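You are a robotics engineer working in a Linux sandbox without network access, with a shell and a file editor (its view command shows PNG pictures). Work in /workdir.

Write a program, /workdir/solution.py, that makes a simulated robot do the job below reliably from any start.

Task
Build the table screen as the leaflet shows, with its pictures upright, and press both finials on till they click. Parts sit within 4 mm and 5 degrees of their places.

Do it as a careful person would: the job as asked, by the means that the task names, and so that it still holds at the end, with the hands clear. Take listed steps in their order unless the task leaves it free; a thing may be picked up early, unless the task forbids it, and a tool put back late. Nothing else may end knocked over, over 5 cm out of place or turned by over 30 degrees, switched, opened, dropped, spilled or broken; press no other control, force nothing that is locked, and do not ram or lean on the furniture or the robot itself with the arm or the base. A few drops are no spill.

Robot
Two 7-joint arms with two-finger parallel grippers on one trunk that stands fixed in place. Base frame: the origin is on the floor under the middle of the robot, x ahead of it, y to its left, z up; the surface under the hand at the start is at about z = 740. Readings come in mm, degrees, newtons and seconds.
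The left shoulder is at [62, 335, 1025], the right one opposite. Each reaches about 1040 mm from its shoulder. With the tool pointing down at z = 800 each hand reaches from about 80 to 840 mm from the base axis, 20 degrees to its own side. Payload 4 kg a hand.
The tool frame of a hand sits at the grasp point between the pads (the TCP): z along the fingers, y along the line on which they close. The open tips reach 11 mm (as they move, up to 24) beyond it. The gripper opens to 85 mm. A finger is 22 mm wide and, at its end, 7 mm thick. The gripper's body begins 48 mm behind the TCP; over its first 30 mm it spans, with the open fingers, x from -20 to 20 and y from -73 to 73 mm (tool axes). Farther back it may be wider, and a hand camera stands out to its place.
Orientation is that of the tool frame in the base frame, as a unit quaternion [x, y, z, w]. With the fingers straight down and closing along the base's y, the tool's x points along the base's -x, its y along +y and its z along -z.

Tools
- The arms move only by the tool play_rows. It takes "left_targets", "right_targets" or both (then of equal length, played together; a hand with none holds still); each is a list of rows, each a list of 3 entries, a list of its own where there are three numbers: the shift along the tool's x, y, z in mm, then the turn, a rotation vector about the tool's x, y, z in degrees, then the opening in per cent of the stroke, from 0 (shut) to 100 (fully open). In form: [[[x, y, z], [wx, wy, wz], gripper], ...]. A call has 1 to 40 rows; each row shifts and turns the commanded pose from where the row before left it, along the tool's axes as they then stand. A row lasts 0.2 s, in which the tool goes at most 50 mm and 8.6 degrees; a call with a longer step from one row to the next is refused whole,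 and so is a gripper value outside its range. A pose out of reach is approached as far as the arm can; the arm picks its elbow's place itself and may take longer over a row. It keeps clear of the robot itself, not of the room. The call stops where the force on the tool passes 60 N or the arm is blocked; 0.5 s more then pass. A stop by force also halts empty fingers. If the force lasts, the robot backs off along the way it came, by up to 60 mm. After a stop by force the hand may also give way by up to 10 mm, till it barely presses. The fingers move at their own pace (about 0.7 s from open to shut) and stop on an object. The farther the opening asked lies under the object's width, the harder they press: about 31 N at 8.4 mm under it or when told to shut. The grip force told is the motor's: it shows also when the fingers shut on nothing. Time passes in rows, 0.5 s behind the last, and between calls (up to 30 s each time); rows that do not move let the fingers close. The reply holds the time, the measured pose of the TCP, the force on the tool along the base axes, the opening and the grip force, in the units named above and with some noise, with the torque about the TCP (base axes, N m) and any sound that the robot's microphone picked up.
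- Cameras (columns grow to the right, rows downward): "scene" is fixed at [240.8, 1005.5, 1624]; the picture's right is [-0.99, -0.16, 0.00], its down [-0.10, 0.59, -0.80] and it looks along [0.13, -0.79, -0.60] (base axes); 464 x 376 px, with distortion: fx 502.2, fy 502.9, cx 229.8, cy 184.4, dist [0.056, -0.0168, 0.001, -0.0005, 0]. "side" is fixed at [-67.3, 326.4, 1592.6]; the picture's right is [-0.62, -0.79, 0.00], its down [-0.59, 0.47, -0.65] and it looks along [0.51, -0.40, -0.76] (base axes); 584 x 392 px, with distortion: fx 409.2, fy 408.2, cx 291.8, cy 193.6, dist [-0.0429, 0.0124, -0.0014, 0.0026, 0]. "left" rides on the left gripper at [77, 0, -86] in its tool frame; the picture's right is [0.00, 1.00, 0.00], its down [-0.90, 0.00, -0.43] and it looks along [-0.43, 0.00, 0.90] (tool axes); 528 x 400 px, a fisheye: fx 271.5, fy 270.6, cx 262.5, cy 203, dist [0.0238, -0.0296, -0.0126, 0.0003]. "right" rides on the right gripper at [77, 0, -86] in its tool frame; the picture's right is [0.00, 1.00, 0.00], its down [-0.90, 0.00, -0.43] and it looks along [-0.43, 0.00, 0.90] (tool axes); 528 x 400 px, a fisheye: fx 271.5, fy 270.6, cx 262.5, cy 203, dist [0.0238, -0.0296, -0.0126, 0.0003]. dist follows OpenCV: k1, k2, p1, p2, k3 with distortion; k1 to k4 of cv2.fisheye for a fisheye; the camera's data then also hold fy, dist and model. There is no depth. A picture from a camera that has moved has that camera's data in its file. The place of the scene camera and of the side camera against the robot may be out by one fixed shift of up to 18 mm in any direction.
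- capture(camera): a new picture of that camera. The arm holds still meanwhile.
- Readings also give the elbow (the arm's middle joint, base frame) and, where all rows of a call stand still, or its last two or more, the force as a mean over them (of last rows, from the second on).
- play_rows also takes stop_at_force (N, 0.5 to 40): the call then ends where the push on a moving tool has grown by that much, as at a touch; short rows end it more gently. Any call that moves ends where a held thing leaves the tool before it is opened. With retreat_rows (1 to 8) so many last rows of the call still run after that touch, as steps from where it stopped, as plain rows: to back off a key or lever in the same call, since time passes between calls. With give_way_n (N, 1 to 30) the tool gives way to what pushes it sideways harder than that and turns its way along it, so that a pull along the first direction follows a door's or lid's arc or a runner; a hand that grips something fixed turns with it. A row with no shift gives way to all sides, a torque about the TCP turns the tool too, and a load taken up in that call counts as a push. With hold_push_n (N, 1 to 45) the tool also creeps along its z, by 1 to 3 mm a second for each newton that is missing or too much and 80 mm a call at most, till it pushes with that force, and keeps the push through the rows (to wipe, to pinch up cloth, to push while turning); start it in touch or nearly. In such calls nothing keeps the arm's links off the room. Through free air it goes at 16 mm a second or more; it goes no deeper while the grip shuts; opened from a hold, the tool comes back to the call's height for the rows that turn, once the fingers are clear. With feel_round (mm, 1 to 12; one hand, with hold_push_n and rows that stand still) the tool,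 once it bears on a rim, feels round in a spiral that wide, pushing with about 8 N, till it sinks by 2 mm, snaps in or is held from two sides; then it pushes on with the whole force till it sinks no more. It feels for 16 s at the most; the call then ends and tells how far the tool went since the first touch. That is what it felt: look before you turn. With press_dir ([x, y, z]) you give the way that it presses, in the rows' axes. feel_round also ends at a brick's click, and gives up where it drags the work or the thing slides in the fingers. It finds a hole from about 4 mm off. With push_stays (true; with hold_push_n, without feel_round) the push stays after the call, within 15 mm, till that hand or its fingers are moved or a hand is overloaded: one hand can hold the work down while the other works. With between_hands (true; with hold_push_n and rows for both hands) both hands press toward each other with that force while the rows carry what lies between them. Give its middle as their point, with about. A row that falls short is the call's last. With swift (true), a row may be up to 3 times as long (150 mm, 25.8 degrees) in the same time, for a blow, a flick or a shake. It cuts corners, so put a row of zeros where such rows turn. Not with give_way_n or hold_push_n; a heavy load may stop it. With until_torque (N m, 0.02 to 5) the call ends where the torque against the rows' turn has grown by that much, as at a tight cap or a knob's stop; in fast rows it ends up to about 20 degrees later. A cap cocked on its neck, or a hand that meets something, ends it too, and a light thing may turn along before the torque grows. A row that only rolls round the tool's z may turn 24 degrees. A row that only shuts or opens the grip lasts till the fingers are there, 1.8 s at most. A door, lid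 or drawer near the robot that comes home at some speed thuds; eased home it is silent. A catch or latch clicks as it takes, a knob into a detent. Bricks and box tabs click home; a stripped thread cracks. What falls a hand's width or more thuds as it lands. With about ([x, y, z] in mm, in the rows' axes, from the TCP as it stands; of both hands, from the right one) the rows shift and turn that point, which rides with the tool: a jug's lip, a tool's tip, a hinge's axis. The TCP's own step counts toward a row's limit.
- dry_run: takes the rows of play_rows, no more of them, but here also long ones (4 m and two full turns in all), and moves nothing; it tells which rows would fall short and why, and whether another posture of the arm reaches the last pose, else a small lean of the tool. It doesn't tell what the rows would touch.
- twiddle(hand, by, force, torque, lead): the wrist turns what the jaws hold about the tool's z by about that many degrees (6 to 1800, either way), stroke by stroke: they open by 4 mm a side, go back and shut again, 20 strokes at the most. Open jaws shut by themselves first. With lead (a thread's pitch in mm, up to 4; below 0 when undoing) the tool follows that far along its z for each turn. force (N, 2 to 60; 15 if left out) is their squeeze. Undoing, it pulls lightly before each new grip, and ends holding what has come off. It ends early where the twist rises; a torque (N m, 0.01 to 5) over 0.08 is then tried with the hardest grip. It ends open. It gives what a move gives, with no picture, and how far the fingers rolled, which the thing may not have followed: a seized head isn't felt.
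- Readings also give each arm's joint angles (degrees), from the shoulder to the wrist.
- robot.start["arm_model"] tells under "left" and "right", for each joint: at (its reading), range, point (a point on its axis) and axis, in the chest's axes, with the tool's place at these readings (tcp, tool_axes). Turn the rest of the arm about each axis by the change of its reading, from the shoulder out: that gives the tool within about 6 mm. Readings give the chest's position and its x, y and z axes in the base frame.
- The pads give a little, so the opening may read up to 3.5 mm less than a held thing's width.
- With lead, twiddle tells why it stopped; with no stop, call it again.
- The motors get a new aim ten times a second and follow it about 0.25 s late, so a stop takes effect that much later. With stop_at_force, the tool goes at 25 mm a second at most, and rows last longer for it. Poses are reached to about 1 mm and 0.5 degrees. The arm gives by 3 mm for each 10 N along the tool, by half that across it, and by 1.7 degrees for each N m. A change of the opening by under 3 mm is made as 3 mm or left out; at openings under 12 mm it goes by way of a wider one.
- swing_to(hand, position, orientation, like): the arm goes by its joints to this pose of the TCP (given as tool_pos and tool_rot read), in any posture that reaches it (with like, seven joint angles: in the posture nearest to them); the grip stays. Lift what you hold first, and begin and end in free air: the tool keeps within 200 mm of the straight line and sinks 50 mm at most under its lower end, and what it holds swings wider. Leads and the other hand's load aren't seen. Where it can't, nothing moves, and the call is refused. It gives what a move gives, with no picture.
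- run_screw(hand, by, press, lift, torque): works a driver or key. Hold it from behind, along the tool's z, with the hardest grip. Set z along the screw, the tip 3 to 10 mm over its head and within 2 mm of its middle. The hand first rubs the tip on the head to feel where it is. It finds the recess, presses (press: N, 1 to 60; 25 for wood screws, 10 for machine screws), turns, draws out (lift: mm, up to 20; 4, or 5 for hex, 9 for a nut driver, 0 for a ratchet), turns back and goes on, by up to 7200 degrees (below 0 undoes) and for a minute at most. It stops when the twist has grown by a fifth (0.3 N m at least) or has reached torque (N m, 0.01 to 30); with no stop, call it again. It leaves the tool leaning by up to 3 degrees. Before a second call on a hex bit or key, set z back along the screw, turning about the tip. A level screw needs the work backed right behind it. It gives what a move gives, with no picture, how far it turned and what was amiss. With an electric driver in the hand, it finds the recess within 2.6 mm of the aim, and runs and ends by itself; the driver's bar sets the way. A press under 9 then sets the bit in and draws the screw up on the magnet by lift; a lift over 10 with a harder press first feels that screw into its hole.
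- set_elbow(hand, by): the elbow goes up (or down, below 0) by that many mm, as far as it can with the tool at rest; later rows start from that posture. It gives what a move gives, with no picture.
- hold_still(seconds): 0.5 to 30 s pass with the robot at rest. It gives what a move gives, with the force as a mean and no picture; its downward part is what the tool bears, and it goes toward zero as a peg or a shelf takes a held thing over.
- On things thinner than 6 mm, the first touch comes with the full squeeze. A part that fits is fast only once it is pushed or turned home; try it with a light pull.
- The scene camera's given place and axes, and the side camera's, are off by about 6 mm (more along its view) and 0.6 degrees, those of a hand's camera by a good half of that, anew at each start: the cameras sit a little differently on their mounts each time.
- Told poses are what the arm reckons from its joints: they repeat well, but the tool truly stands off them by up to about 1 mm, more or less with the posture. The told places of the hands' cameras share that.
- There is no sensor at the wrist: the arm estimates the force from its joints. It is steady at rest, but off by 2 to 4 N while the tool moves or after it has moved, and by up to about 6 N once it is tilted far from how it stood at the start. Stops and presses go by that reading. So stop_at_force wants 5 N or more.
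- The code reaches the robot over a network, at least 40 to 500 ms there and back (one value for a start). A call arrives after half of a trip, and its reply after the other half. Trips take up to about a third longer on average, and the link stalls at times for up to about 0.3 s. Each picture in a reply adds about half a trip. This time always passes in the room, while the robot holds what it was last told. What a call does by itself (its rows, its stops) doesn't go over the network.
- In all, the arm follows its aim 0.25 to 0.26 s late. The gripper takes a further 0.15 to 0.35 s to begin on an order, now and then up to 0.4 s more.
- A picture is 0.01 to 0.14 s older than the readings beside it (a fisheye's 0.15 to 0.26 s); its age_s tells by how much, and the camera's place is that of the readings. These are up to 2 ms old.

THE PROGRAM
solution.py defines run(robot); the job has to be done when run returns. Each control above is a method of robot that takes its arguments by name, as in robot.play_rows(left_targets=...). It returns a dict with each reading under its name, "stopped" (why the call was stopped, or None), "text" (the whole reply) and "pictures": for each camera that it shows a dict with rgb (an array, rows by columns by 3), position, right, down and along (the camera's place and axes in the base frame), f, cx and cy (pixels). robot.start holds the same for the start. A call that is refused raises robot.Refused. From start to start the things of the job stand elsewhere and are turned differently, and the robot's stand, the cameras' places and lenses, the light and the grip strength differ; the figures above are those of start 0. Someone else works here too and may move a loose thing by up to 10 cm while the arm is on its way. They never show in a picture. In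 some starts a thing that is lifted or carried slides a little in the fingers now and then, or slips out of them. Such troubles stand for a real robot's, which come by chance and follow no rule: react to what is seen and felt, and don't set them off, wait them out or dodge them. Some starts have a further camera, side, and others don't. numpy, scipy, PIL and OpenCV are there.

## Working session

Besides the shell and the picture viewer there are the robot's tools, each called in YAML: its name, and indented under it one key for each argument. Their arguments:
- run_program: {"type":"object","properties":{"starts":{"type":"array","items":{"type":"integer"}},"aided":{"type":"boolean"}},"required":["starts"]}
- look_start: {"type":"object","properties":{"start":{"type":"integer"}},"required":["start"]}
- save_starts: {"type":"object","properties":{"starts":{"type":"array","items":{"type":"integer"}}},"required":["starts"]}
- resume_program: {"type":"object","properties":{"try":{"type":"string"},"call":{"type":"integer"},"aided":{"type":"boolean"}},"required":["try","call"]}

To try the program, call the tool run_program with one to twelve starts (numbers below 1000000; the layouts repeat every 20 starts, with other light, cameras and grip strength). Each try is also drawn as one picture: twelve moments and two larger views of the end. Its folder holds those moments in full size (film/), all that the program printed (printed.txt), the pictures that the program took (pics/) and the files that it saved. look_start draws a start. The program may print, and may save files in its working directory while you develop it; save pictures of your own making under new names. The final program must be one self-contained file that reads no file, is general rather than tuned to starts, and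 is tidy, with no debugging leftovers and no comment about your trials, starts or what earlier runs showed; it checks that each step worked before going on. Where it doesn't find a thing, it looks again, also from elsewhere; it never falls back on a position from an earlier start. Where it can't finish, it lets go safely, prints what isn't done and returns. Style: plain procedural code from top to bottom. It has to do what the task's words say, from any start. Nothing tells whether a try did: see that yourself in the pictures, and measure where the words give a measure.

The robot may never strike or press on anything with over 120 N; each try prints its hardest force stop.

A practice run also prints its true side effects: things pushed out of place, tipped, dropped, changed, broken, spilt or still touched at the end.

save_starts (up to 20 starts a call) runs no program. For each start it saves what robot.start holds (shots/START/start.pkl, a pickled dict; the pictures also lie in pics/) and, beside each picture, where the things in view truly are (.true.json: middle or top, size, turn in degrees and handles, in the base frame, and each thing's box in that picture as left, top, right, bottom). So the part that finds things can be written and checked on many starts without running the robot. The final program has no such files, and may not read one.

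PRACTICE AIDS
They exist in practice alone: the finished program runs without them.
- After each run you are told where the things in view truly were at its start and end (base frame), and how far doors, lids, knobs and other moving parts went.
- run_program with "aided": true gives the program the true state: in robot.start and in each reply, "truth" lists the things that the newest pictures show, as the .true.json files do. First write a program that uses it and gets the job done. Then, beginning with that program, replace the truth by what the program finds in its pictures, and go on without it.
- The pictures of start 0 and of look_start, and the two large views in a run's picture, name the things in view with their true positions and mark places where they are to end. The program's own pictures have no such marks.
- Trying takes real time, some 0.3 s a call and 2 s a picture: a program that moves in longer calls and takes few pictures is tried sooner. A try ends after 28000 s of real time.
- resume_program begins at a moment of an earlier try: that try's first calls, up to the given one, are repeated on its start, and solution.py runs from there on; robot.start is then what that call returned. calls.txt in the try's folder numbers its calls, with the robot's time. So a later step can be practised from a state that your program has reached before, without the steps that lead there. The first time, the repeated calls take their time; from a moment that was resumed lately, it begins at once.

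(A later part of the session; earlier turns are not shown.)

```bash
cd /workdir; awk '/middle rail/{f=1} f' runs/024_start70/notes.txt | grep -v "^\[[0-9]* t[0-9]*\] meas" | cut -c1-210 | sed -n 1,200p | awk -F'[][ ]' '$2>280' | head -120
```

```text
[310 t622] around - middle rail 0.0 0.75 d [-1.1 -0.3  0.2 -0.3  0.2  0. ] E[ 0.4  0.5 -0. ] y-0.6 t0.3/0 
[314 t630] close l middle rail [0.58 0.36] 0.79 d [ 0.6  0.1  0.  -0.  -0.   0.4] E[-0.   0.8 -0. ] y-0.2 t0.3/0 
[318 t637] grip l middle rail 16.8 cost 1.0
[321 t647] stop: stopped (left hand): the held thing left the tool; the commanded pose is now the measured one ['heard: thud', 'stopped (left hand): the held thing left the tool; the commanded pose is now the m
[321 t647] seat_part TROUBLE the middle rail slipped out of the left hand
[321 t647] fit_part TROUBLE the middle rail slipped out of the left hand
[348 t728] survey [('base', 0), ('brace', 0.87), ('brace', 0.87), ('brace', 0.86), ('brace', 0.89), ('post', 0.8), ('post', 0.8), ('narrow p', 0.84), ('leaflet', 0.76), ('post boa', 0.9), ('panel bo', 0.82), ('
[358 t773] around - middle rail 0.0 0.69 d [ 0.9  0.7 -1.8 -8.5  0.5  0.2] E[0.2 0.8 0.9] y-0.5 t174.4/6 
[362 t793] close l middle rail [0.79 0.17] 0.75 d [ 0.2  0.8 -0.  -0.   0.   0.2] E[1.  0.9 0.9] y-0.7 t174.4/6 
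[366 t800] grip l middle rail 17.1 cost -12.615498141598637
[373 t826] LAID DOWN
[382 t839] around - middle rail 0.0 0.86 d [ 0.3  1.8  5.9 -2.7 -5.1  0.6] E[-0.4  0.5  1.5] y-0.0 t179.4/0 
[386 t849] close l middle rail [0.43 0.04] 0.83 d [-0.3  0.3  0.  -0.   0.  -0. ] E[-0.7  0.8  1.5] y0.0 t179.4/0 
[390 t857] grip l middle rail 16.8 cost -12.395673404878954
[395 t871] LAID DOWN
[404 t884] around - middle rail 0.0 0.84 d [ 0.6  0.9 -0.5 -0.1 -0.1 -0. ] E[-0.7 -0.1  1.9] y-0.0 t179.2/0 
[408 t895] close l middle rail [0.94 0.06] 0.84 d [-0.9  0.2  0.  -0.   0.  -0.1] E[-0.8  0.9  1.9] y0.1 t179.2/0 
[412 t902] grip l middle rail 16.8 cost -12.859668103433886
[417 t917] LAID DOWN
[426 t930] around - middle rail 0.0 0.86 d [ 0.4  0.4  2.8  1.  -0.1  0. ] E[-1.1  0.7  1.6] y-0.1 t179.8/0 
[430 t940] close l middle rail [0.36 0.07] 0.84 d [-0.3  0.2  0.  -0.  -0.  -0.1] E[-1.2  1.   1.6] y-0.0 t179.8/0 
[434 t948] grip l middle rail 16.8 cost -12.80048025136859
[439 t962] LAID DOWN
[448 t975] around - middle rail 0.0 0.91 d [ 0.7  0.5 -0.  -0.   0.   0.2] E[-0.2  0.8  1.6] y-0.1 t179.9/0 
[452 t985] close l middle rail [0.92 0.1 ] 0.82 d [-0.9  0.1 -0.   0.  -0.  -0.1] E[-0.1  1.7  1.6] y-0.0 t179.9/0 
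[456 t992] grip l middle rail 16.8 cost -12.778867330024639
[461 t1007] LAID DOWN
[461 t1007] fit_part TROUBLE no hand can bring the middle rail to its seat
[488 t1077] survey [('base', 0), ('brace', 0.87), ('brace', 0.87), ('brace', 0.86), ('brace', 0.89), ('post', 0.8), ('post', 0.8), ('narrow p', 0.84), ('leaflet', 0.78), ('post boa', 0.88), ('panel bo', 0.79), 
[497 t1117] around - middle rail 0.0 0.76 d [ 59.4 -14.5  -1.2   3.7   0.6   0.3] E[-0.5  0.7  1.1] y-0.2 t178.0/0 
[501 t1127] close l middle rail [0.25 0.21] 0.84 d [-0.2 -0.2  0.   0.  -0.  -0.2] E[-0.3  0.8  1.1] y-0.0 t178.0/0 
[505 t1134] grip l middle rail 16.8 cost -11.015798751833415
[510 t1148] LAID DOWN
[519 t1168] around - middle rail 0.0 0.66 d [ 0.6 -0.8  1.6 -5.  -2.8 -0.9] E[ 0.5  0.5 -0.9] y0.8 t176.3/0 
[523 t1188] close l middle rail [1.6 1.2] 0.69 d [-0.4  1.5  0.1  0.1 -0.1  1.2] E[-1.   1.2 -0.9] y-0.4 t176.3/0 
[527 t1195] grip l middle rail 16.8 cost -8.700822313313541
[532 t1210] LAID DOWN
[541 t1222] around - middle rail 0.0 0.83 d [0.4 0.2 1.6 1.5 2.4 0.1] E[-0.3  0.5  1.7] y-0.4 t178.8/0 
[545 t1232] close l middle rail [0.83 0.02] 0.83 d [-0.8  0.1  0.  -0.   0.  -0. ] E[-0.2  1.3  1.7] y-0.4 t178.8/0 
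[549 t1239] grip l middle rail 16.8 cost -12.590332175762942
[554 t1254] LAID DOWN
[563 t1273] around - middle rail 0.0 0.79 d [ 0.7  0.3  0.4 -1.4 -0.4 -0.1] E[0.1 0.1 1.3] y-0.2 t177.6/0 
[567 t1289] close l middle rail [0.95 0.06] 0.81 d [-0.5  0.8  0.   0.  -0.   0.1] E[-0.6  0.7  1.3] y-0.3 t177.6/0 
[571 t1296] grip l middle rail 16.8 cost -11.340022546372996
[576 t1311] LAID DOWN
[585 t1330] around - middle rail 0.0 0.76 d [ 0.3  0.4  0.3  0.3  0.  -0.1] E[0.1 0.5 1.4] y-0.4 t178.2/0 
[589 t1347] close l middle rail [0.96 0.02] 0.81 d [-0.4  0.9  0.   0.  -0.   0. ] E[-0.7  1.1  1.4] y-0.4 t178.2/0 
[593 t1354] grip l middle rail 16.8 cost -11.667008787474252
[598 t1368] LAID DOWN
[598 t1368] fit_part TROUBLE no hand can bring the middle rail to its seat
[625 t1461] survey [('base', 0), ('brace', 0.87), ('brace', 0.87), ('brace', 0.86), ('brace', 0.89), ('post', 0.8), ('post', 0.8), ('narrow p', 0.84), ('leaflet', 0.64), ('post boa', 0.86), ('panel bo', 0.83), 
[634 t1497] around - middle rail 0.0 0.65 d [ 0.6  0.1 -0.9  5.5 -1.7 -0.7] E[ 0.3 -0.  -0.8] y1.2 t177.3/0 
[638 t1514] close l middle rail [1.66 0.88] 0.74 d [-0.5  1.6  0.1  0.  -0.   0.9] E[-1.2  0.7 -0.8] y0.3 t177.3/0 
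[642 t1521] grip l middle rail 17.1 cost -9.503289155337619
[647 t1536] LAID DOWN
[656 t1549] around - middle rail 0.0 0.83 d [ 0.8 -0.   1.6 -0.   2.1 -0.1] E[-0.5  0.4  1.2] y0.3 t178.5/0 
[660 t1559] close l middle rail [0.59 0.02] 0.82 d [-0.4  0.5  0.   0.  -0.   0. ] E[-0.9  0.9  1.2] y0.3 t178.5/0 
[664 t1566] grip l middle rail 16.8 cost -11.404747784015344
[669 t1581] LAID DOWN
[678 t1600] around - middle rail 0.0 0.75 d [ 0.2  0.2  0.2  1.1  0.  -0.1] E[0.3 0.6 1.2] y0.5 t179.6/0 
[682 t1616] close l middle rail [0.76 0.19] 0.87 d [-0.3  0.7  0.   0.  -0.   0.2] E[-0.4  1.   1.2] y0.3 t179.6/0 
[686 t1623] grip l middle rail 16.8 cost -11.863824050354776
[691 t1637] LAID DOWN
[700 t1657] around - middle rail 0.0 0.74 d [ 0.4  0.  -0.4 -1.2 -0.5 -0.2] E[0.2 0.6 1.4] y0.6 t178.3/0 
[704 t1674] close l middle rail [0.91 0.14] 0.84 d [-0.6  0.7  0.   0.  -0.   0.1] E[-0.3  1.4  1.4] y0.4 t178.3/0 
[708 t1681] grip l middle rail 16.8 cost -11.787485181510485
[713 t1695] LAID DOWN
[722 t1715] around - middle rail 0.0 0.77 d [ 0.8 -0.2  0.1 -0.6  0.  -0. ] E[0.2 0.2 1.1] y0.5 t177.8/0 
[726 t1730] close l middle rail [1.15 0.07] 0.82 d [-0.2  1.1  0.   0.  -0.   0.1] E[-0.9  0.6  1.1] y0.5 t177.8/0 
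[730 t1738] grip l middle rail 17.1 cost -10.976770885553815
[735 t1752] LAID DOWN
[735 t1752] fit_part TROUBLE no hand can bring the middle rail to its seat
[762 t1824] survey [('base', 0), ('brace', 0.87), ('brace', 0.87), ('brace', 0.86), ('brace', 0.89), ('post', 0.8), ('post', 0.8), ('narrow p', 0.84), ('leaflet', 0.76), ('post boa', 0.9), ('panel bo', 0.82), (
[771 t1862] around - middle rail 0.0 0.78 d [ 0.7  1.3 -3.7  6.   0.7  0.4] E[-0.6 -0.1  1.6] y0.3 t178.2/0 
[775 t1880] close l middle rail [0.92 0.01] 0.82 d [-0.6  0.7  0.  -0.   0.  -0. ] E[-1.2  0.6  1.6] y0.3 t178.2/0 
[779 t1887] grip l middle rail 16.8 cost -12.08387289195132
[784 t1902] LAID DOWN
[793 t1921] around - middle rail 0.0 0.75 d [ 0.1 -0.3  1.6  0.2 -0.3 -0.1] E[-0.4  0.9  0.7] y0.3 t178.5/0 
[797 t1937] close l middle rail [0.6  0.02] 0.84 d [ 0.   0.6  0.   0.  -0.   0. ] E[-1.   1.   0.7] y0.3 t178.5/0 
[801 t1944] grip l middle rail 16.8 cost -10.74414728987976
[804 t1952] stop: stopped in row 7 (left hand): the held thing left the tool; the commanded pose is now the measured one ['stopped in row 7 (left hand): the held thing left the tool; the commanded pose is now t
[804 t1952] lay_down TROUBLE the middle rail slipped out of the left hand
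[804 t1952] fit_part TROUBLE the middle rail slipped out of the left hand
[831 t2024] survey [('base', 0), ('brace', 0.87), ('brace', 0.87), ('brace', 0.86), ('brace', 0.89), ('post', 0.8), ('post', 0.8), ('narrow p', 0.84), ('leaflet', 0.76), ('post boa', 0.91), ('panel bo', 0.81), 
[840 t2065] around - middle rail 0.0 0.7 d [ -0.1  -1.5   2.4 -15.   -0.2  -0.1] E[1.  0.5 2.2] y0.3 t15.0/0 
[844 t2073] close l middle rail [0.31 0.09] 0.52 d [ 0.1  0.3  0.1  0.  -0.   0.1] E[0.7 0.5 2.2] y0.4 t15.0/0 
[848 t2080] grip l middle rail 16.8 cost 1.0
[850 t2086] stop: stopped in row 6 (left hand): the held thing left the tool; the commanded pose is now the measured one ['heard: thud', 'stopped in row 6 (left hand): the held thing left the tool; the commande
[850 t2086] seat_part TROUBLE the middle rail slipped out of the left hand
[850 t2086] fit_part TROUBLE the middle rail slipped out of the left hand
[877 t2149] survey [('base', 0), ('brace', 0.87), ('brace', 0.87), ('brace', 0.86), ('brace', 0.89), ('post', 0.8), ('post', 0.8), ('narrow p', 0.84), ('leaflet', 0.78), ('post boa', 0.89), ('panel bo', 0.8), (
[886 t2195] around - middle rail 0.0 0.7 d [ 0.  -0.3  1.8 -1.6 -0.1  0.1] E[-0.4 -0.   1.6] y-0.2 t1.6/0 
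[890 t2214] close l middle rail [0.79 0.09] 0.81 d [ 0.7  0.4  0.  -0.   0.  -0.1] E[-0.7  0.7  1.6] y-0.2 t1.6/0 
[894 t2222] grip l middle rail 16.8 cost 1.0
[920 t2278] seat l middle rail 0.0 0.66 d [ -0.3   0.2 -34.6  -0.1   0.3   0.1] E[0.5 0.2 0.3] y-0.1 t0.1/0 | base E[0.4 0.2 0.8] y-0.1 t0.1/0 p[-0. -0.] p[ 0. -0.]
[926 t2295] close l plum panel [0.37 0.03] 0.91 d [-0.   0.4 -0.  -0.   0.  -0. ] E[-0.3  0.9  0. ] y0.5 t0.0/0 
[930 t2302] grip l plum panel 5.5 cost 0.0
[957 t2366] seat l plum panel 0.0 0.93 d [-0.3 -0.5  1.6 -0.  -0.2 -0.1] E[0.4 1.2 0.4] y-0.2 t0.0/0 | base E[0.4 0.2 0.9] y-0.2 t0.0/0 p[0. 0.] p[0. 0.]
[967 t2383] around - top rail 0.0 0.7 d [-0.3  0.5  0.   0.   0.   0.2] E[0.1 0.6 0. ] y0.6 t0.0/0 
[971 t2402] close l top rail [0.09 0.33] 0.81 d [ 0.   0.1  0.  -0.   0.  -0.3] E[0.  0.6 0. ] y0.3 t0.0/0 
[975 t2410] grip l top rail 22.0 cost 0.0
[978 t2418] stop: stopped (left hand): the held thing left the tool; the commanded pose is now the measured one ['heard: thud', 'stopped (left hand): the held thing left the tool; the commanded pose is now the 
[978 t2418] seat_part TROUBLE the top rail slipped out of the left hand
[978 t2418] fit_part TROUBLE the top rail slipped out of the left hand
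[1005 t2488] survey [('base', 0), ('brace', 0.87), ('brace', 0.87), ('brace', 0.86), ('brace', 0.89), ('post', 0.8), ('post', 0.8), ('narrow p', 0.84), ('middle r', 0.8), ('plum pan', 0.82), ('leaflet', 0.78), 
[1014 t2534] around - top rail 0.0 0.86 d [ 0.1  0.1  0.   0.  -0.  -0. ] E[0.2 0.2 0. ] y0.5 t0.0/0 
[1018 t2551] close l top rail [0.37 0.1 ] 0.83 d [-0.   0.4  0.   0.   0.  -0.1] E[-0.2  0.3  0. ] y0.4 t0.0/0 
[1022 t2558] grip l top rail 22.0 cost 0.0
[1046 t2595] seat l top rail 0.0 0.88 d [-0.2  0.8 -0.4 -0.1 -0.2 -0.1] E[0.  1.1 0.4] y-0.1 t0.1/0 | base E[0.1 0.2 0.9] y-0.1 t0.1/0 p[ 0. -0.] p[0. 0.]
[1055 t2617] around - finial 0.0 0.54 d [ -0.2  -5.1   1.3 -15.2 -11.3   1.8] E[-0.3  0.4  0.5] y94.6 t77.6/88 
[1059 t2628] close r finial [0.3  2.04] 0.65 d [-0.1  0.1 -0.3 -2.   0.   0.4] E[-0.   0.5  0.5] y96.6 t77.6/88 
[1063 t2636] grip r finial 17.7 cost 1.0
[1074 t2670] seat_part TROUBLE the finial has slid in the fingers
[1074 t2670] fit_part TROUBLE the finial has slid in the fingers
[1098 t2718] stop: None ['heard: snap'] [[4.5, 1.2, 3.5], [3.6, -0.3, 17.5]]
[1105 t2727] seat r finial 0.0 0.71 d [-0.5 -0.1  5.9 -0.1 -0.1  0.2] E[-1.1  0.7 -0.5] y-158.2 t0.1/0 | base E[-1.3  1.1  0.6] y-0.2 t0.1/0 p[-0. -0.] p[-0. -0.]
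[1117 t2754] around - finial 0.0 0.5 d [-0.9  2.4  6.5 33.   0.2 -0.5] E[-0.4  0.9  1.3] y-96.6 t89.2/88 
[1121 t2770] close r finial [0.13 3.63] 0.43 d [-0.   0.1 -0.1  3.6 -0.  -0. ] E[-0.5  1.   1.3] y-100.3 t89.2/88 
[1125 t2777] grip r finial 17.7 cost 1.0
[1151 t2829] stop: None ['heard: snap'] [[1.3, 3.3, 0.0], [2.3, -2.4, 19.5]]
```

```bash
cd /workdir; export OMP_NUM_THREADS=1; cat tools/calls.py; cat tools/dbg.py; python3 tools/calls.py runs/024_start69 556 626 170
```

```text
import sys,pickle,numpy as np
np.set_printoptions(precision=1,suppress=True,linewidth=220)
L=pickle.load(open(sys.argv[1]+'/log.pkl','rb')); a=int(sys.argv[2]); b=int(sys.argv[3]) if len(sys.argv)>3 else len(L)
for i in range(a%len(L),min(b+1,len(L))):
    n,k,o=L[i]
    if not isinstance(o,dict): print(i,n,o); continue
    if n=='capture': print(i,'capture',k['camera']); continue
    h=k.get('hand') or ('left' if 'left_targets' in k else 'right' if 'right_targets' in k else None)
    if not h: print(i,n,o['time_s'],[(o[h+'_gripper_width'],o[h+'_ft_force']) for h in('left','right')]); continue
    rows=k.get(h+'_targets'); d=f"{len(rows)}r {np.sum([r[0] for r in rows],0)} {np.sum([r[1] for r in rows],0)} g{rows[-1][2]:.0f} {({x:v for x,v in k.items() if 'targets' not in x}) or ''}" if rows else np.array(k.get('like',0))
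    extra=[l for l in o['text'].split('\n') if not l.startswith(('time_s','left','right','chest')) and l.strip()]
    print(i,n[:5],h[0],o['time_s'],d,'->',np.array(o[h+'_tool_pos']),'F',np.array(o[h+'_ft_force']),'w',o[h+'_gripper_width'],o[h+'_grip_force'],'q',np.round(o[h+'_joint angles']).astype(int),str(extra)[:int(sys.argv[4]) if len(sys.argv)>4 else 160] if extra else '')
import sys,glob,pickle,types,time,os
import numpy as np
from PIL import Image,ImageDraw
np.set_printoptions(precision=2,suppress=True,linewidth=200)
def source():
    return ''.join(open(f).read() for f in sorted(glob.glob('/workdir/src/[a-z]_*.py')))
def module():
    m=types.ModuleType('sol'); open('/tmp/sol_src.py','w').write(source()); exec(compile(source(),'/tmp/sol_src.py','exec'),m.__dict__); return m
def draw(m,view,items,others,scale=2,crop=None,margin=25,gain=1.0):
    im=Image.fromarray(np.clip(view['rgb']*gain,0,255).astype(np.uint8)); im=im.resize((im.width*scale,im.height*scale),Image.BICUBIC); d=ImageDraw.Draw(im); allp=[]
    for it in items:
        e=m.outline(view,it,others)
        if not len(e['points']): continue
        T=m.inverse(view['pose'])@it['pose']; q,n,f,off=m.find_edges(view,e,T,2); p=m.to_pixels(view,m.carry(T,e['points'])); allp.append(p)
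        for a,ok,o in zip((p+.5)*scale,f,off):
            c=(0,255,0) if ok and abs(o)<.8 else (255,255,0) if ok else (255,0,255); d.rectangle([a[0]-.5,a[1]-.5,a[0]+.5,a[1]+.5],fill=c)
    if crop is True and allp:
        p=np.vstack(allp); crop=(max(0,p[:,0].min()-margin),max(0,p[:,1].min()-margin),min(528,p[:,0].max()+margin),min(400,p[:,1].max()+margin))
    if crop and crop is not True: im=im.crop([int(c*scale) for c in crop])
    return im.rotate(180)
def pack(ims,out='/workdir/v/a.png',width=1800):
    x=y=h=0; pos=[]
    for im in ims:
        if x+im.width>width and x: x=0;y+=h+2;h=0
        pos.append((x,y)); x+=im.width+2; h=max(h,im.height)
    W=Image.new('RGB',(max(p[0]+i.width for p,i in zip(pos,ims)),y+h))
    for p,im in zip(pos,ims): W.paste(im,p)
    W.save(out)
def oldview(m,f,width=85.1):
    r=pickle.load(open(f,'rb')); h=list(r['pictures'])[0]; T=m.shift(*r['pose'][0]); T[:3,:3]=r['pose'][1]
    if 'read' in r: width=r['read'][h+'_gripper_width']
    v=m.make_view(r['pictures'][h],h,T,width); v['r']=r; return v
def rundir(s,lo=8,hi=10):
    return sorted(d for d in glob.glob(f'/workdir/runs/*_start{s}') if lo<=int(os.path.basename(d)[:3])<=hi)[-1]
def load_run(m,d):
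    """views (with 'truth','call') of a recorded run"""
    L=pickle.load(open(d+'/log.pkl','rb')); st=L[0][2]; m.set_up_arms(st); V=[]
    files=sorted(f for f in glob.glob(d+'/pics/*.png') if not os.path.basename(f).startswith('000')); k=0
    first=[]
    for h in m.HANDS:
        a=m.arms[h]; v=m.make_view(st['pictures'][h],h,a['pose'],a['width']); v['reading']=a['pose']; v['call']=0; first.append(v)
    for i,(n,kw,o) in enumerate(L[1:],1):
        if not isinstance(o,dict): continue
        if n=='capture':
            h=kw['camera']; p=dict(o['pictures'][h]); p['rgb']=np.array(Image.open(files[k]).convert('RGB')); k+=1
            if h not in m.HANDS: continue
            a=m.arms[h]; v=m.make_view(p,h,a['pose'],a['width']); v['reading']=a['pose']; v['truth']=o.get('truth'); v['call']=i; V.append(v)
        elif 'left_tool_pos' in o: m.take_readings(o)
    return L,first,V
import copy,json
NAME={'base':'screen base','brace':'carved brace','post':'grooved post','plum panel':'plum blossom panel','finial':'brass finial','leaflet':'screen leaflet'}
class Run:
    """replays measure / look_closely snapshots offline"""
    def __init__(s,m,d):
        s.m=m; s.d='/workdir/runs/'+d; s.L=pickle.load(open(s.d+'/log.pkl','rb')); s.S=pickle.load(open(s.d+'/snaps.pkl','rb'))
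        s.Refused=RuntimeError
        caps=[i for i,e in enumerate(s.L) if e[0]=='capture' and isinstance(e[2],dict)]
        s.files={}
        fs=sorted((f for f in glob.glob(s.d+'/pics/*.png') if not os.path.basename(f).startswith('000')),key=lambda f:int(os.path.basename(f).split('_')[0]))
        for i in caps:
            f=f"{s.d}/pics/{i:03d}_{s.L[i][1]['camera']}.png"
            s.files[i]=f
        if not all(os.path.exists(f) for f in s.files.values()): s.files=dict(zip(caps,fs))
    def restore(s,snap):
        m=s.m; st=copy.deepcopy(snap[3]); m.scene[:]=[dict(i,shape=m.SHAPES[i['kind']]) for i in st[0]]
        for h,a in st[1].items(): m.arms[h]=dict(a,held=None if a['held'] is None else m.scene[a['held']])
        s.i=snap[1]
        return [m.scene[a[1]] if isinstance(a,tuple) and a[:1]==('item',) and a[1] is not None else a for a in snap[2]]
    def hold_still(s,**k):
        s.i+=1; assert s.L[s.i][0]=='hold_still',s.L[s.i][0]; s.truth=s.L[s.i][2].get('truth') or []; return s.L[s.i][2]
    def capture(s,camera):
        s.i+=1; n,k,o=s.L[s.i]; assert n=='capture' and k['camera']==camera
        p=dict(o['pictures'][camera]); p['rgb']=np.array(Image.open(s.files[s.i]).convert('RGB')); s.truth=s.truth+(o.get('truth') or [])
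        return dict(o,pictures={camera:p})
    def snaps(s,name,call=None): return [x for x in s.S if x[0]==name and (call is None or x[1]<call<=x[1]+3)]
    def true(s,it):
        c=[t for t in s.truth if t['name']==NAME.get(it['kind'],it['kind'])]
        p=s.m.middle_of(it); return min(c,key=lambda t:np.linalg.norm(p-t['centre'])) if c else None
def spy(m):
    if not hasattr(m,'_look'):
        m._look=m.look
        def look(*a): m.VIEWS=m._look(*a); return m.VIEWS
        m.look=look
556 play_ r 1071.9 1r [ 0.3 -0.1  9.8] [ 0.   0.  -0.3] g40  -> [ 601.2 -335.9  824.1] F [-0.1 -1.3 -0.2] w 34.3 0.2 q [  0  45   1  83  -1  53 -19] 
557 play_ r 1073.8 5r [ 0.  0. 35.] [0. 0. 0.] g40 {'stop_at_force': 10} -> [ 601.6 -336.   789.5] F [ 1.4 -0.6 -0.9] w 34.3 0.1 q [  0  48   1  84  -1  49 -19] 
558 play_ r 1075.8 7r [ 0.  0. 20.] [0. 0. 0.] g40 {'stop_at_force': 8} -> [ 601.6 -336.   769.9] F [ 1.1 -1.  -0.4] w 34.3 0.0 q [  0  50   1  85  -1  47 -19] 
559 play_ r 1077.0 1r [0 0 0] [0 0 0] g0  -> [ 601.5 -335.9  769.8] F [ 1.1 -0.9 -0.4] w 17.5 23.8 q [  0  50   1  85  -1  47 -19] 
560 play_ r 1079.8 11r [ -0.7   0.  -55. ] [0. 0. 0.] g0 {'stop_at_force': 20} -> [ 600.9 -335.9  824.7] F [ 0.3 -1.1 -1.2] w 17.5 24.0 q [  0  44   1  83  -1  53 -19] 
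561 play_ r 1082.4 6r [  -2.3    0.  -175. ] [0. 0. 0.] g0  -> [ 600.8 -336.2 1000.3] F [ 1.6  0.  -1.1] w 17.5 24.3 q [  0  34   1  67  -1  79 -19] 
562 swing_to ('refused', 'it found no way there; nothing moved')
563 swing r 1086.4 [  6.4  40.2 -18.1  61.5 -31.   33.3 -52.6] -> [ 785.4   13.8 1126.3] F [ 1.6 -0.4 -0.4] w 17.5 24.7 q [  7  40 -17  61 -32  34 -52] 
564 swing_to ('refused', 'it found no way there; nothing moved')
565 swing r 1088.7 [  9.7  43.4 -27.6  58.3 -46.1  10.5 -69.1] -> [ 824.6   93.3 1227. ] F [1.1 0.2 0.4] w 17.5 24.6 q [ 10  43 -26  58 -50  12 -67] 
566 swing r 1091.8 [ 13.1  46.5 -37.   55.1 -61.2 -12.3 -85.6] -> [ 849.   106.5 1273.8] F [ 1.1  0.7 -0.9] w 17.5 23.9 q [ 13  47 -37  55 -61 -12 -85] 
567 swing_to ('refused', 'it found no way there; nothing moved')
568 swing_to ('refused', 'it found no way there; nothing moved')
569 swing r 1094.8 [  16.5   49.6  -46.5   51.9  -76.3  -35.  -102.1] -> [ 848.1   95.1 1237.2] F [ 1.5  0.  -1.6] w 17.5 24.4 q [  17   49  -45   52  -78  -34 -101] 
570 swing r 1097.0 [  19.9   52.8  -56.    48.7  -91.4  -57.8 -118.6] -> [ 791.1   94.6 1141.8] F [ 0.7 -0.8  0.3] w 17.5 24.3 q [  20   52  -54   49  -93  -57 -118] 
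571 swing r 1101.1 [  26.6   59.   -75.    42.3 -121.6 -103.3 -151.6] -> [ 493.6  105.  1015.3] F [ 1.8  0.8 -1.4] w 17.5 23.7 q [  27   58  -72   42 -125 -103 -150] 
572 play_ l 1125.9 7r [-33.9  -0.2 -36.7] [0. 0. 0.] g100 {'stop_at_force': 10} -> [ 446.8  -43.3 1096.7] F [ 0.1  0.1 -0.4] w 85.0 0.0 q [ 57  11  -5 100  45  47 106] 
573 play_ r 1141.3 2r [  0.   0. -35.] [0. 0. 0.] g0  -> [ 492.7  106.1 1051. ] F [ 0.5  0.7 -0.1] w 17.5 23.6 q [  30   57  -71   34 -124 -108 -147] 
574 swing_to ('refused', 'it found no way there; nothing moved')
575 swing_to ('refused', 'it found no way there; nothing moved')
576 swing r 1144.3 [  23.4   51.1  -62.6   41.  -108.3  -83.3 -116.4] -> [ 677.5   76.7 1114.6] F [ 0.8  0.  -0.2] w 17.5 23.9 q [  24   51  -62   40 -108  -84 -116] 
577 swing r 1147.0 [ 16.9  45.5 -53.7  47.  -92.8 -59.3 -85.1] -> [ 802.9   24.1 1244.6] F [ 0.1 -0.9 -0.9] w 17.5 23.9 q [ 17  46 -54  46 -92 -60 -85] 
578 swing_to ('refused', 'it found no way there; nothing moved')
579 swing r 1149.9 [ 10.3  39.9 -44.8  53.  -77.3 -35.2 -53.9] -> [ 846.3   -8.1 1365.2] F [ 0.4  0.1 -0.4] w 17.5 23.8 q [ 11  40 -44  53 -78 -35 -54] 
580 swing r 1153.3 [  3.8  34.3 -35.8  59.1 -61.9 -11.2 -22.7] -> [ 836.6  -21.4 1407.2] F [ 2.7 -0.7  0.2] w 17.5 24.3 q [  5  34 -34  59 -63 -10 -23] 
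581 swing_to ('refused', 'it found no way there; nothing moved')
582 swing_to ('refused', 'it found no way there; nothing moved')
583 swing r 1156.6 [ -2.7  28.6 -26.8  65.1 -46.4  12.9   8.6] -> [ 808.5  -59.7 1350.5] F [ 0.4  1.8 -0.9] w 17.5 23.6 q [ -2  29 -26  65 -47  13   9] 
584 swing r 1159.3 [ -9.2  23.  -17.9  71.1 -30.9  36.9  39.8] -> [ 753.  -167.8 1236.7] F [ 1.2 -0.4  0.1] w 17.5 23.5 q [-10  23 -19  71 -29  37  39] 
585 swing r 1164.2 [-22.3  11.8   0.   83.2   0.   85.  102.3] -> [ 431.2 -480.7 1100.2] F [ 0.8  0.5 -1.6] w 17.5 23.6 q [-25  12  -3  83   0  85 102] 
586 play_ l 1165.0 1r [0 0 0] [0 0 0] g100  -> [ 446.8  -43.4 1096.7] F [ 0.2 -0.8  0.4] w 85.0 0.1 q [ 57  11  -5 100  45  47 106] 
587 swing l 1168.5 [ -5.4  24.4 -50.   82.   18.6  82.2 160.3] -> [ 445.7  129.6 1059.6] F [-0.5  1.2 -0.3] w 85.0 0.0 q [ -6  24 -50  82  18  82 160] 
588 hold_still 1169.6 [(85.0, [-0.4, 1.1, -0.2]), (17.5, [1.1, 0.4, -0.9])]
589 capture left
590 swing l 1185.6 [ -14.7   12.4    0.    89.7    0.    77.9 -140.2] -> [ 445.3  429.7 1059.9] F [0.8 1.2 0.6] w 85.0 0.0 q [ -13   12    2   90    0   78 -140] 
591 hold_still 1186.7 [(85.0, [0.8, 1.1, 0.5]), (17.5, [1.7, -0.7, -0.9])]
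592 capture left
593 swing l 1194.5 [26.7 24.6  0.  72.2  0.  83.1 -1.7] -> [ 495.3  109.6 1059.2] F [1.1 1.7 0.6] w 85.0 0.0 q [26 25  0 72  0 83 -2] 
594 hold_still 1195.6 [(85.0, [1.0, 1.8, 0.7]), (17.5, [1.5, -0.2, -1.2])]
595 capture left
596 swing l 1198.5 [-11.8  18.6   0.   81.3   0.   80.   36.9] -> [ 496.2  420.3 1059.1] F [1.  1.4 0.3] w 85.0 0.1 q [-12  19   1  81   0  80  37] 
597 hold_still 1199.5 [(85.0, [1.0, 1.4, 0.4]), (17.5, [1.5, -0.5, -1.3])]
598 capture left
599 swing r 1206.0 [45.3 45.4  0.  43.9  0.  90.7 51.7] -> [ 491.6  107.4 1014.1] F [ 1.3 -0.4 -0.4] w 17.5 23.8 q [44 45 -2 44  2 90 51] 
600 swing l 1213.5 [-46.9  47.2 -25.  124.2 -71.4  66.7 163.7] -> [462.6 208.6 974.1] F [ 0.  -0.3  1.3] w 85.0 0.1 q [-47  47 -26 124 -72  66 164] 
601 hold_still 1214.6 [(85.0, [0.0, -0.3, 1.3]), (17.5, [0.9, 0.0, 0.0])]
602 capture right
603 capture left
604 play_ r 1216.7 1r [ 3.4 -1.2 -1.4] [ 0.  -4.5 -0.3] g0 {'stop_at_force': 10} -> [ 490.8  110.2 1015.9] F [ 0.2  0.2 -0.6] w 17.5 24.3 q [47 49 -1 37  4 97 50] 
605 play_ r 1219.1 9r [ 2.   0.  25.4] [0. 0. 0.] g0 {'stop_at_force': 8} -> [490.2 110.5 990.6] F [ 0.1 -0.4  1.3] w 17.5 23.4 q [47 49 -1 42  4 92 50] 
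606 hold_still 1220.2 [(85.0, [-0.2, -0.2, 1.6]), (17.5, [0.1, -0.4, 1.3])]
607 capture right
608 capture left
609 play_ r 1222.7 1r [ 0.3  0.3 -0.5] [0.  0.5 0.1] g0 {'stop_at_force': 10} -> [490.2 110.5 990.8] F [ 0.1 -0.5  1.3] w 17.5 23.9 q [47 49 -1 42  4 92 50] 
610 play_ r 1224.9 8r [ 0.8  0.  11.9] [0. 0. 0.] g0 {'stop_at_force': 7} -> [490.7 110.7 979.2] F [ 0.6 -0.3  0.6] w 17.5 23.9 q [47 49 -1 44  4 90 50] 
611 hold_still 1226.0 [(85.0, [-0.1, -0.2, 1.6]), (17.5, [0.6, -0.4, 0.5])]
612 capture right
613 capture left
614 play_ r 1231.1 17r [ 0.9  0.  11.6] [-0.1 -0.3  0.1] g0 {'stop_at_force': 35} -> [490.9 111.3 975.4] F [-0.1 -0.1 11.5] w 17.5 23.8 q [47 48 -1 45  4 89 49] 
615 hold_still 1232.1 [(85.0, [-0.1, -0.2, 1.6]), (17.5, [0.0, 0.1, 10.2])]
616 capture right
617 capture left
618 play_ r 1237.3 1r [0 0 0] [0 0 0] g35  -> [490.9 111.4 974.6] F [0.4 0.6 0.4] w 29.0 0.2 q [47 49 -1 45  4 89 49] 
619 play_ r 1238.5 3r [ -0.9   0.1 -12. ] [0. 0. 0.] g35  -> [490.3 110.7 979.7] F [ 0.5  0.9 -0.5] w 29.0 0.1 q [47 49 -1 44  4 90 49] 
620 play_ r 1239.7 3r [-0.1  0.7 -7.7] [-0.3  0.4  0.1] g35  -> [490.6 111.2 987.1] F [ 0.2  0.2 -0.2] w 29.0 0.1 q [47 48 -1 43  4 91 49] 
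621 play_ r 1242.8 9r [  0.   0. -65.] [0. 0. 0.] g35 {'stop_at_force': 10} -> [ 489.9  115.5 1051.4] F [ 0.7 -0.4  0. ] w 29.0 0.1 q [ 47  50  -1  27   4 105  50] 
622 hold_still 1243.9 [(85.0, [-0.1, -0.2, 1.6]), (29.0, [0.7, -0.3, 0.1])]
623 capture right
624 capture left
625 swing l 1249.5 [-22.2  11.8   0.   83.1   0.   85.1 102.3] -> [ 431.1  478.3 1101.9] F [1.2 1.6 1.1] w 85.0 0.0 q [-24  12  -2  82   0  86 102] 
626 swing r 1253.3 [-22.3  11.8   0.   83.2   0.   85.  102.3] -> [ 430.2 -480.2 1100.7] F [ 0.7 -0.7  0.8] w 29.0 0.0 q [-21  12   2  83   0  85 103] 
```

```bash
cd /workdir; export OMP_NUM_THREADS=1; cat > /tmp/q.py <<'E'
import sys; sys.path.insert(0,'/workdir/tools')
from dbg import *
m=module(); R=Run(m,'024_start69')
for sn in R.S:
    if sn[0]=='measure_in_hand' and sn[1]>=600:
        R.restore(sn)
        P={h:m.arm_parts(h) for h in m.HANDS}
        print(sn[1],[[round(m.distance_between(a,b,200)) for b in P['left']] for a in P['right']], m.arms['right']['joints'], m.arms['left']['joints'])
print(R.L[614][2]['text']); print(R.L[618][2]['text'])
print(m.arms['right']['range'])
E
python3 /tmp/q.py; ls runs/024_start69/film | tail -5; ls runs/024_start69/pics | tail -8
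```

```text
600 [[200, 200, 200], [200, 200, 200], [200, 200, 63]] [44.4 45.3 -2.2 44.1  1.4 90.3 51.2] [-47.3  47.4 -25.5 124.2 -71.9  66.2 164. ]
605 [[200, 200, 200], [200, 200, 200], [200, 200, 47]] [47.  48.8 -0.8 41.8  4.1 92.2 50. ] [-47.2  47.4 -25.5 124.2 -71.9  66.2 164. ]
610 [[200, 200, 200], [200, 200, 192], [200, 200, 50]] [46.6 48.9 -1.1 43.6  3.8 90.3 50.1] [-47.2  47.4 -25.5 124.2 -71.9  66.2 164. ]
614 [[200, 200, 200], [200, 200, 185], [200, 200, 48]] [47.  48.5 -0.9 45.   4.1 88.7 49.3] [-47.2  47.4 -25.5 124.2 -71.9  66.2 164. ]
time_s: 1231.1
left_tool_pos: [462.3, 208.2, 974.2]
left_tool_rot: [0.612, -0.449, 0.526, 0.383]
left_ft_force: [-0.1, -0.2, 1.6]
left_moment: [0.33, 0.14, -0.63]
left_gripper_width: 85.0
left_grip_force: 0.0
left_joint angles: [-47.2, 47.4, -25.5, 124.2, -71.9, 66.2, 164.0]
left_elbow: [264.9, 559.9, 1311.1]
right_tool_pos: [490.9, 111.3, 975.4]
right_tool_rot: [0.662, 0.749, -0.021, 0.03]
right_ft_force: [-0.1, -0.1, 11.5]
right_moment: [0.02, -0.01, 0.11]
right_gripper_width: 17.5
right_grip_force: 23.8
right_joint angles: [47.0, 48.5, -0.9, 45.0, 4.1, 88.7, 49.3]
right_elbow: [278.9, -103.2, 1303.0]
right joints allow a turn about the tool's z of: [240.0, -140.0]
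chest position: [-0.2, -0.2, 1024.7]
chest axes: [[1.0, 0.0, 0.0002], [0.0, 1.0, 0.0001], [-0.0002, -0.0001, 1.0]]
time_s: 1237.3
left_tool_pos: [462.5, 208.2, 974.1]
left_tool_rot: [0.612, -0.449, 0.526, 0.383]
left_ft_force: [-0.1, -0.2, 1.7]
left_mean force: [-0.08, -0.16, 1.63]
left_moment: [0.33, 0.15, -0.64]
left_gripper_width: 85.0
left_grip_force: 0.2
left_joint angles: [-47.2, 47.4, -25.5, 124.2, -71.9, 66.2, 164.0]
left_elbow: [264.9, 559.9, 1311.1]
right_tool_pos: [490.9, 111.4, 974.6]
right_tool_rot: [0.661, 0.749, -0.021, 0.03]
right_ft_force: [0.4, 0.6, 0.4]
right_mean force: [0.32, 0.52, 0.64]
right_moment: [0.01, 0.03, 0.13]
right_gripper_width: 29.0
right_grip_force: 0.2
right_joint angles: [47.0, 48.6, -0.9, 45.1, 4.2, 88.7, 49.3]
right_elbow: [278.9, -103.2, 1303.0]
right joints allow a turn about the tool's z of: [240.0, -140.0]
chest position: [0.0, -0.1, 1024.7]
chest axes: [[1.0, 0.0, 0.0], [0.0, 1.0, 0.0], [0.0, 0.0, 1.0]]
[[-175.  175.]
 [-126.  126.]
 [-175.  175.]
 [   2.  145.]
 [-175.  175.]
 [-117.  117.]
 [-175.  175.]]
07_534s.png
08_658s.png
09_813s.png
10_1141s.png
11_1253s.png
665_right.json
665_right.png
666_left.json
666_left.png
672_right.json
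672_right.png
673_left.json
673_left.png
```

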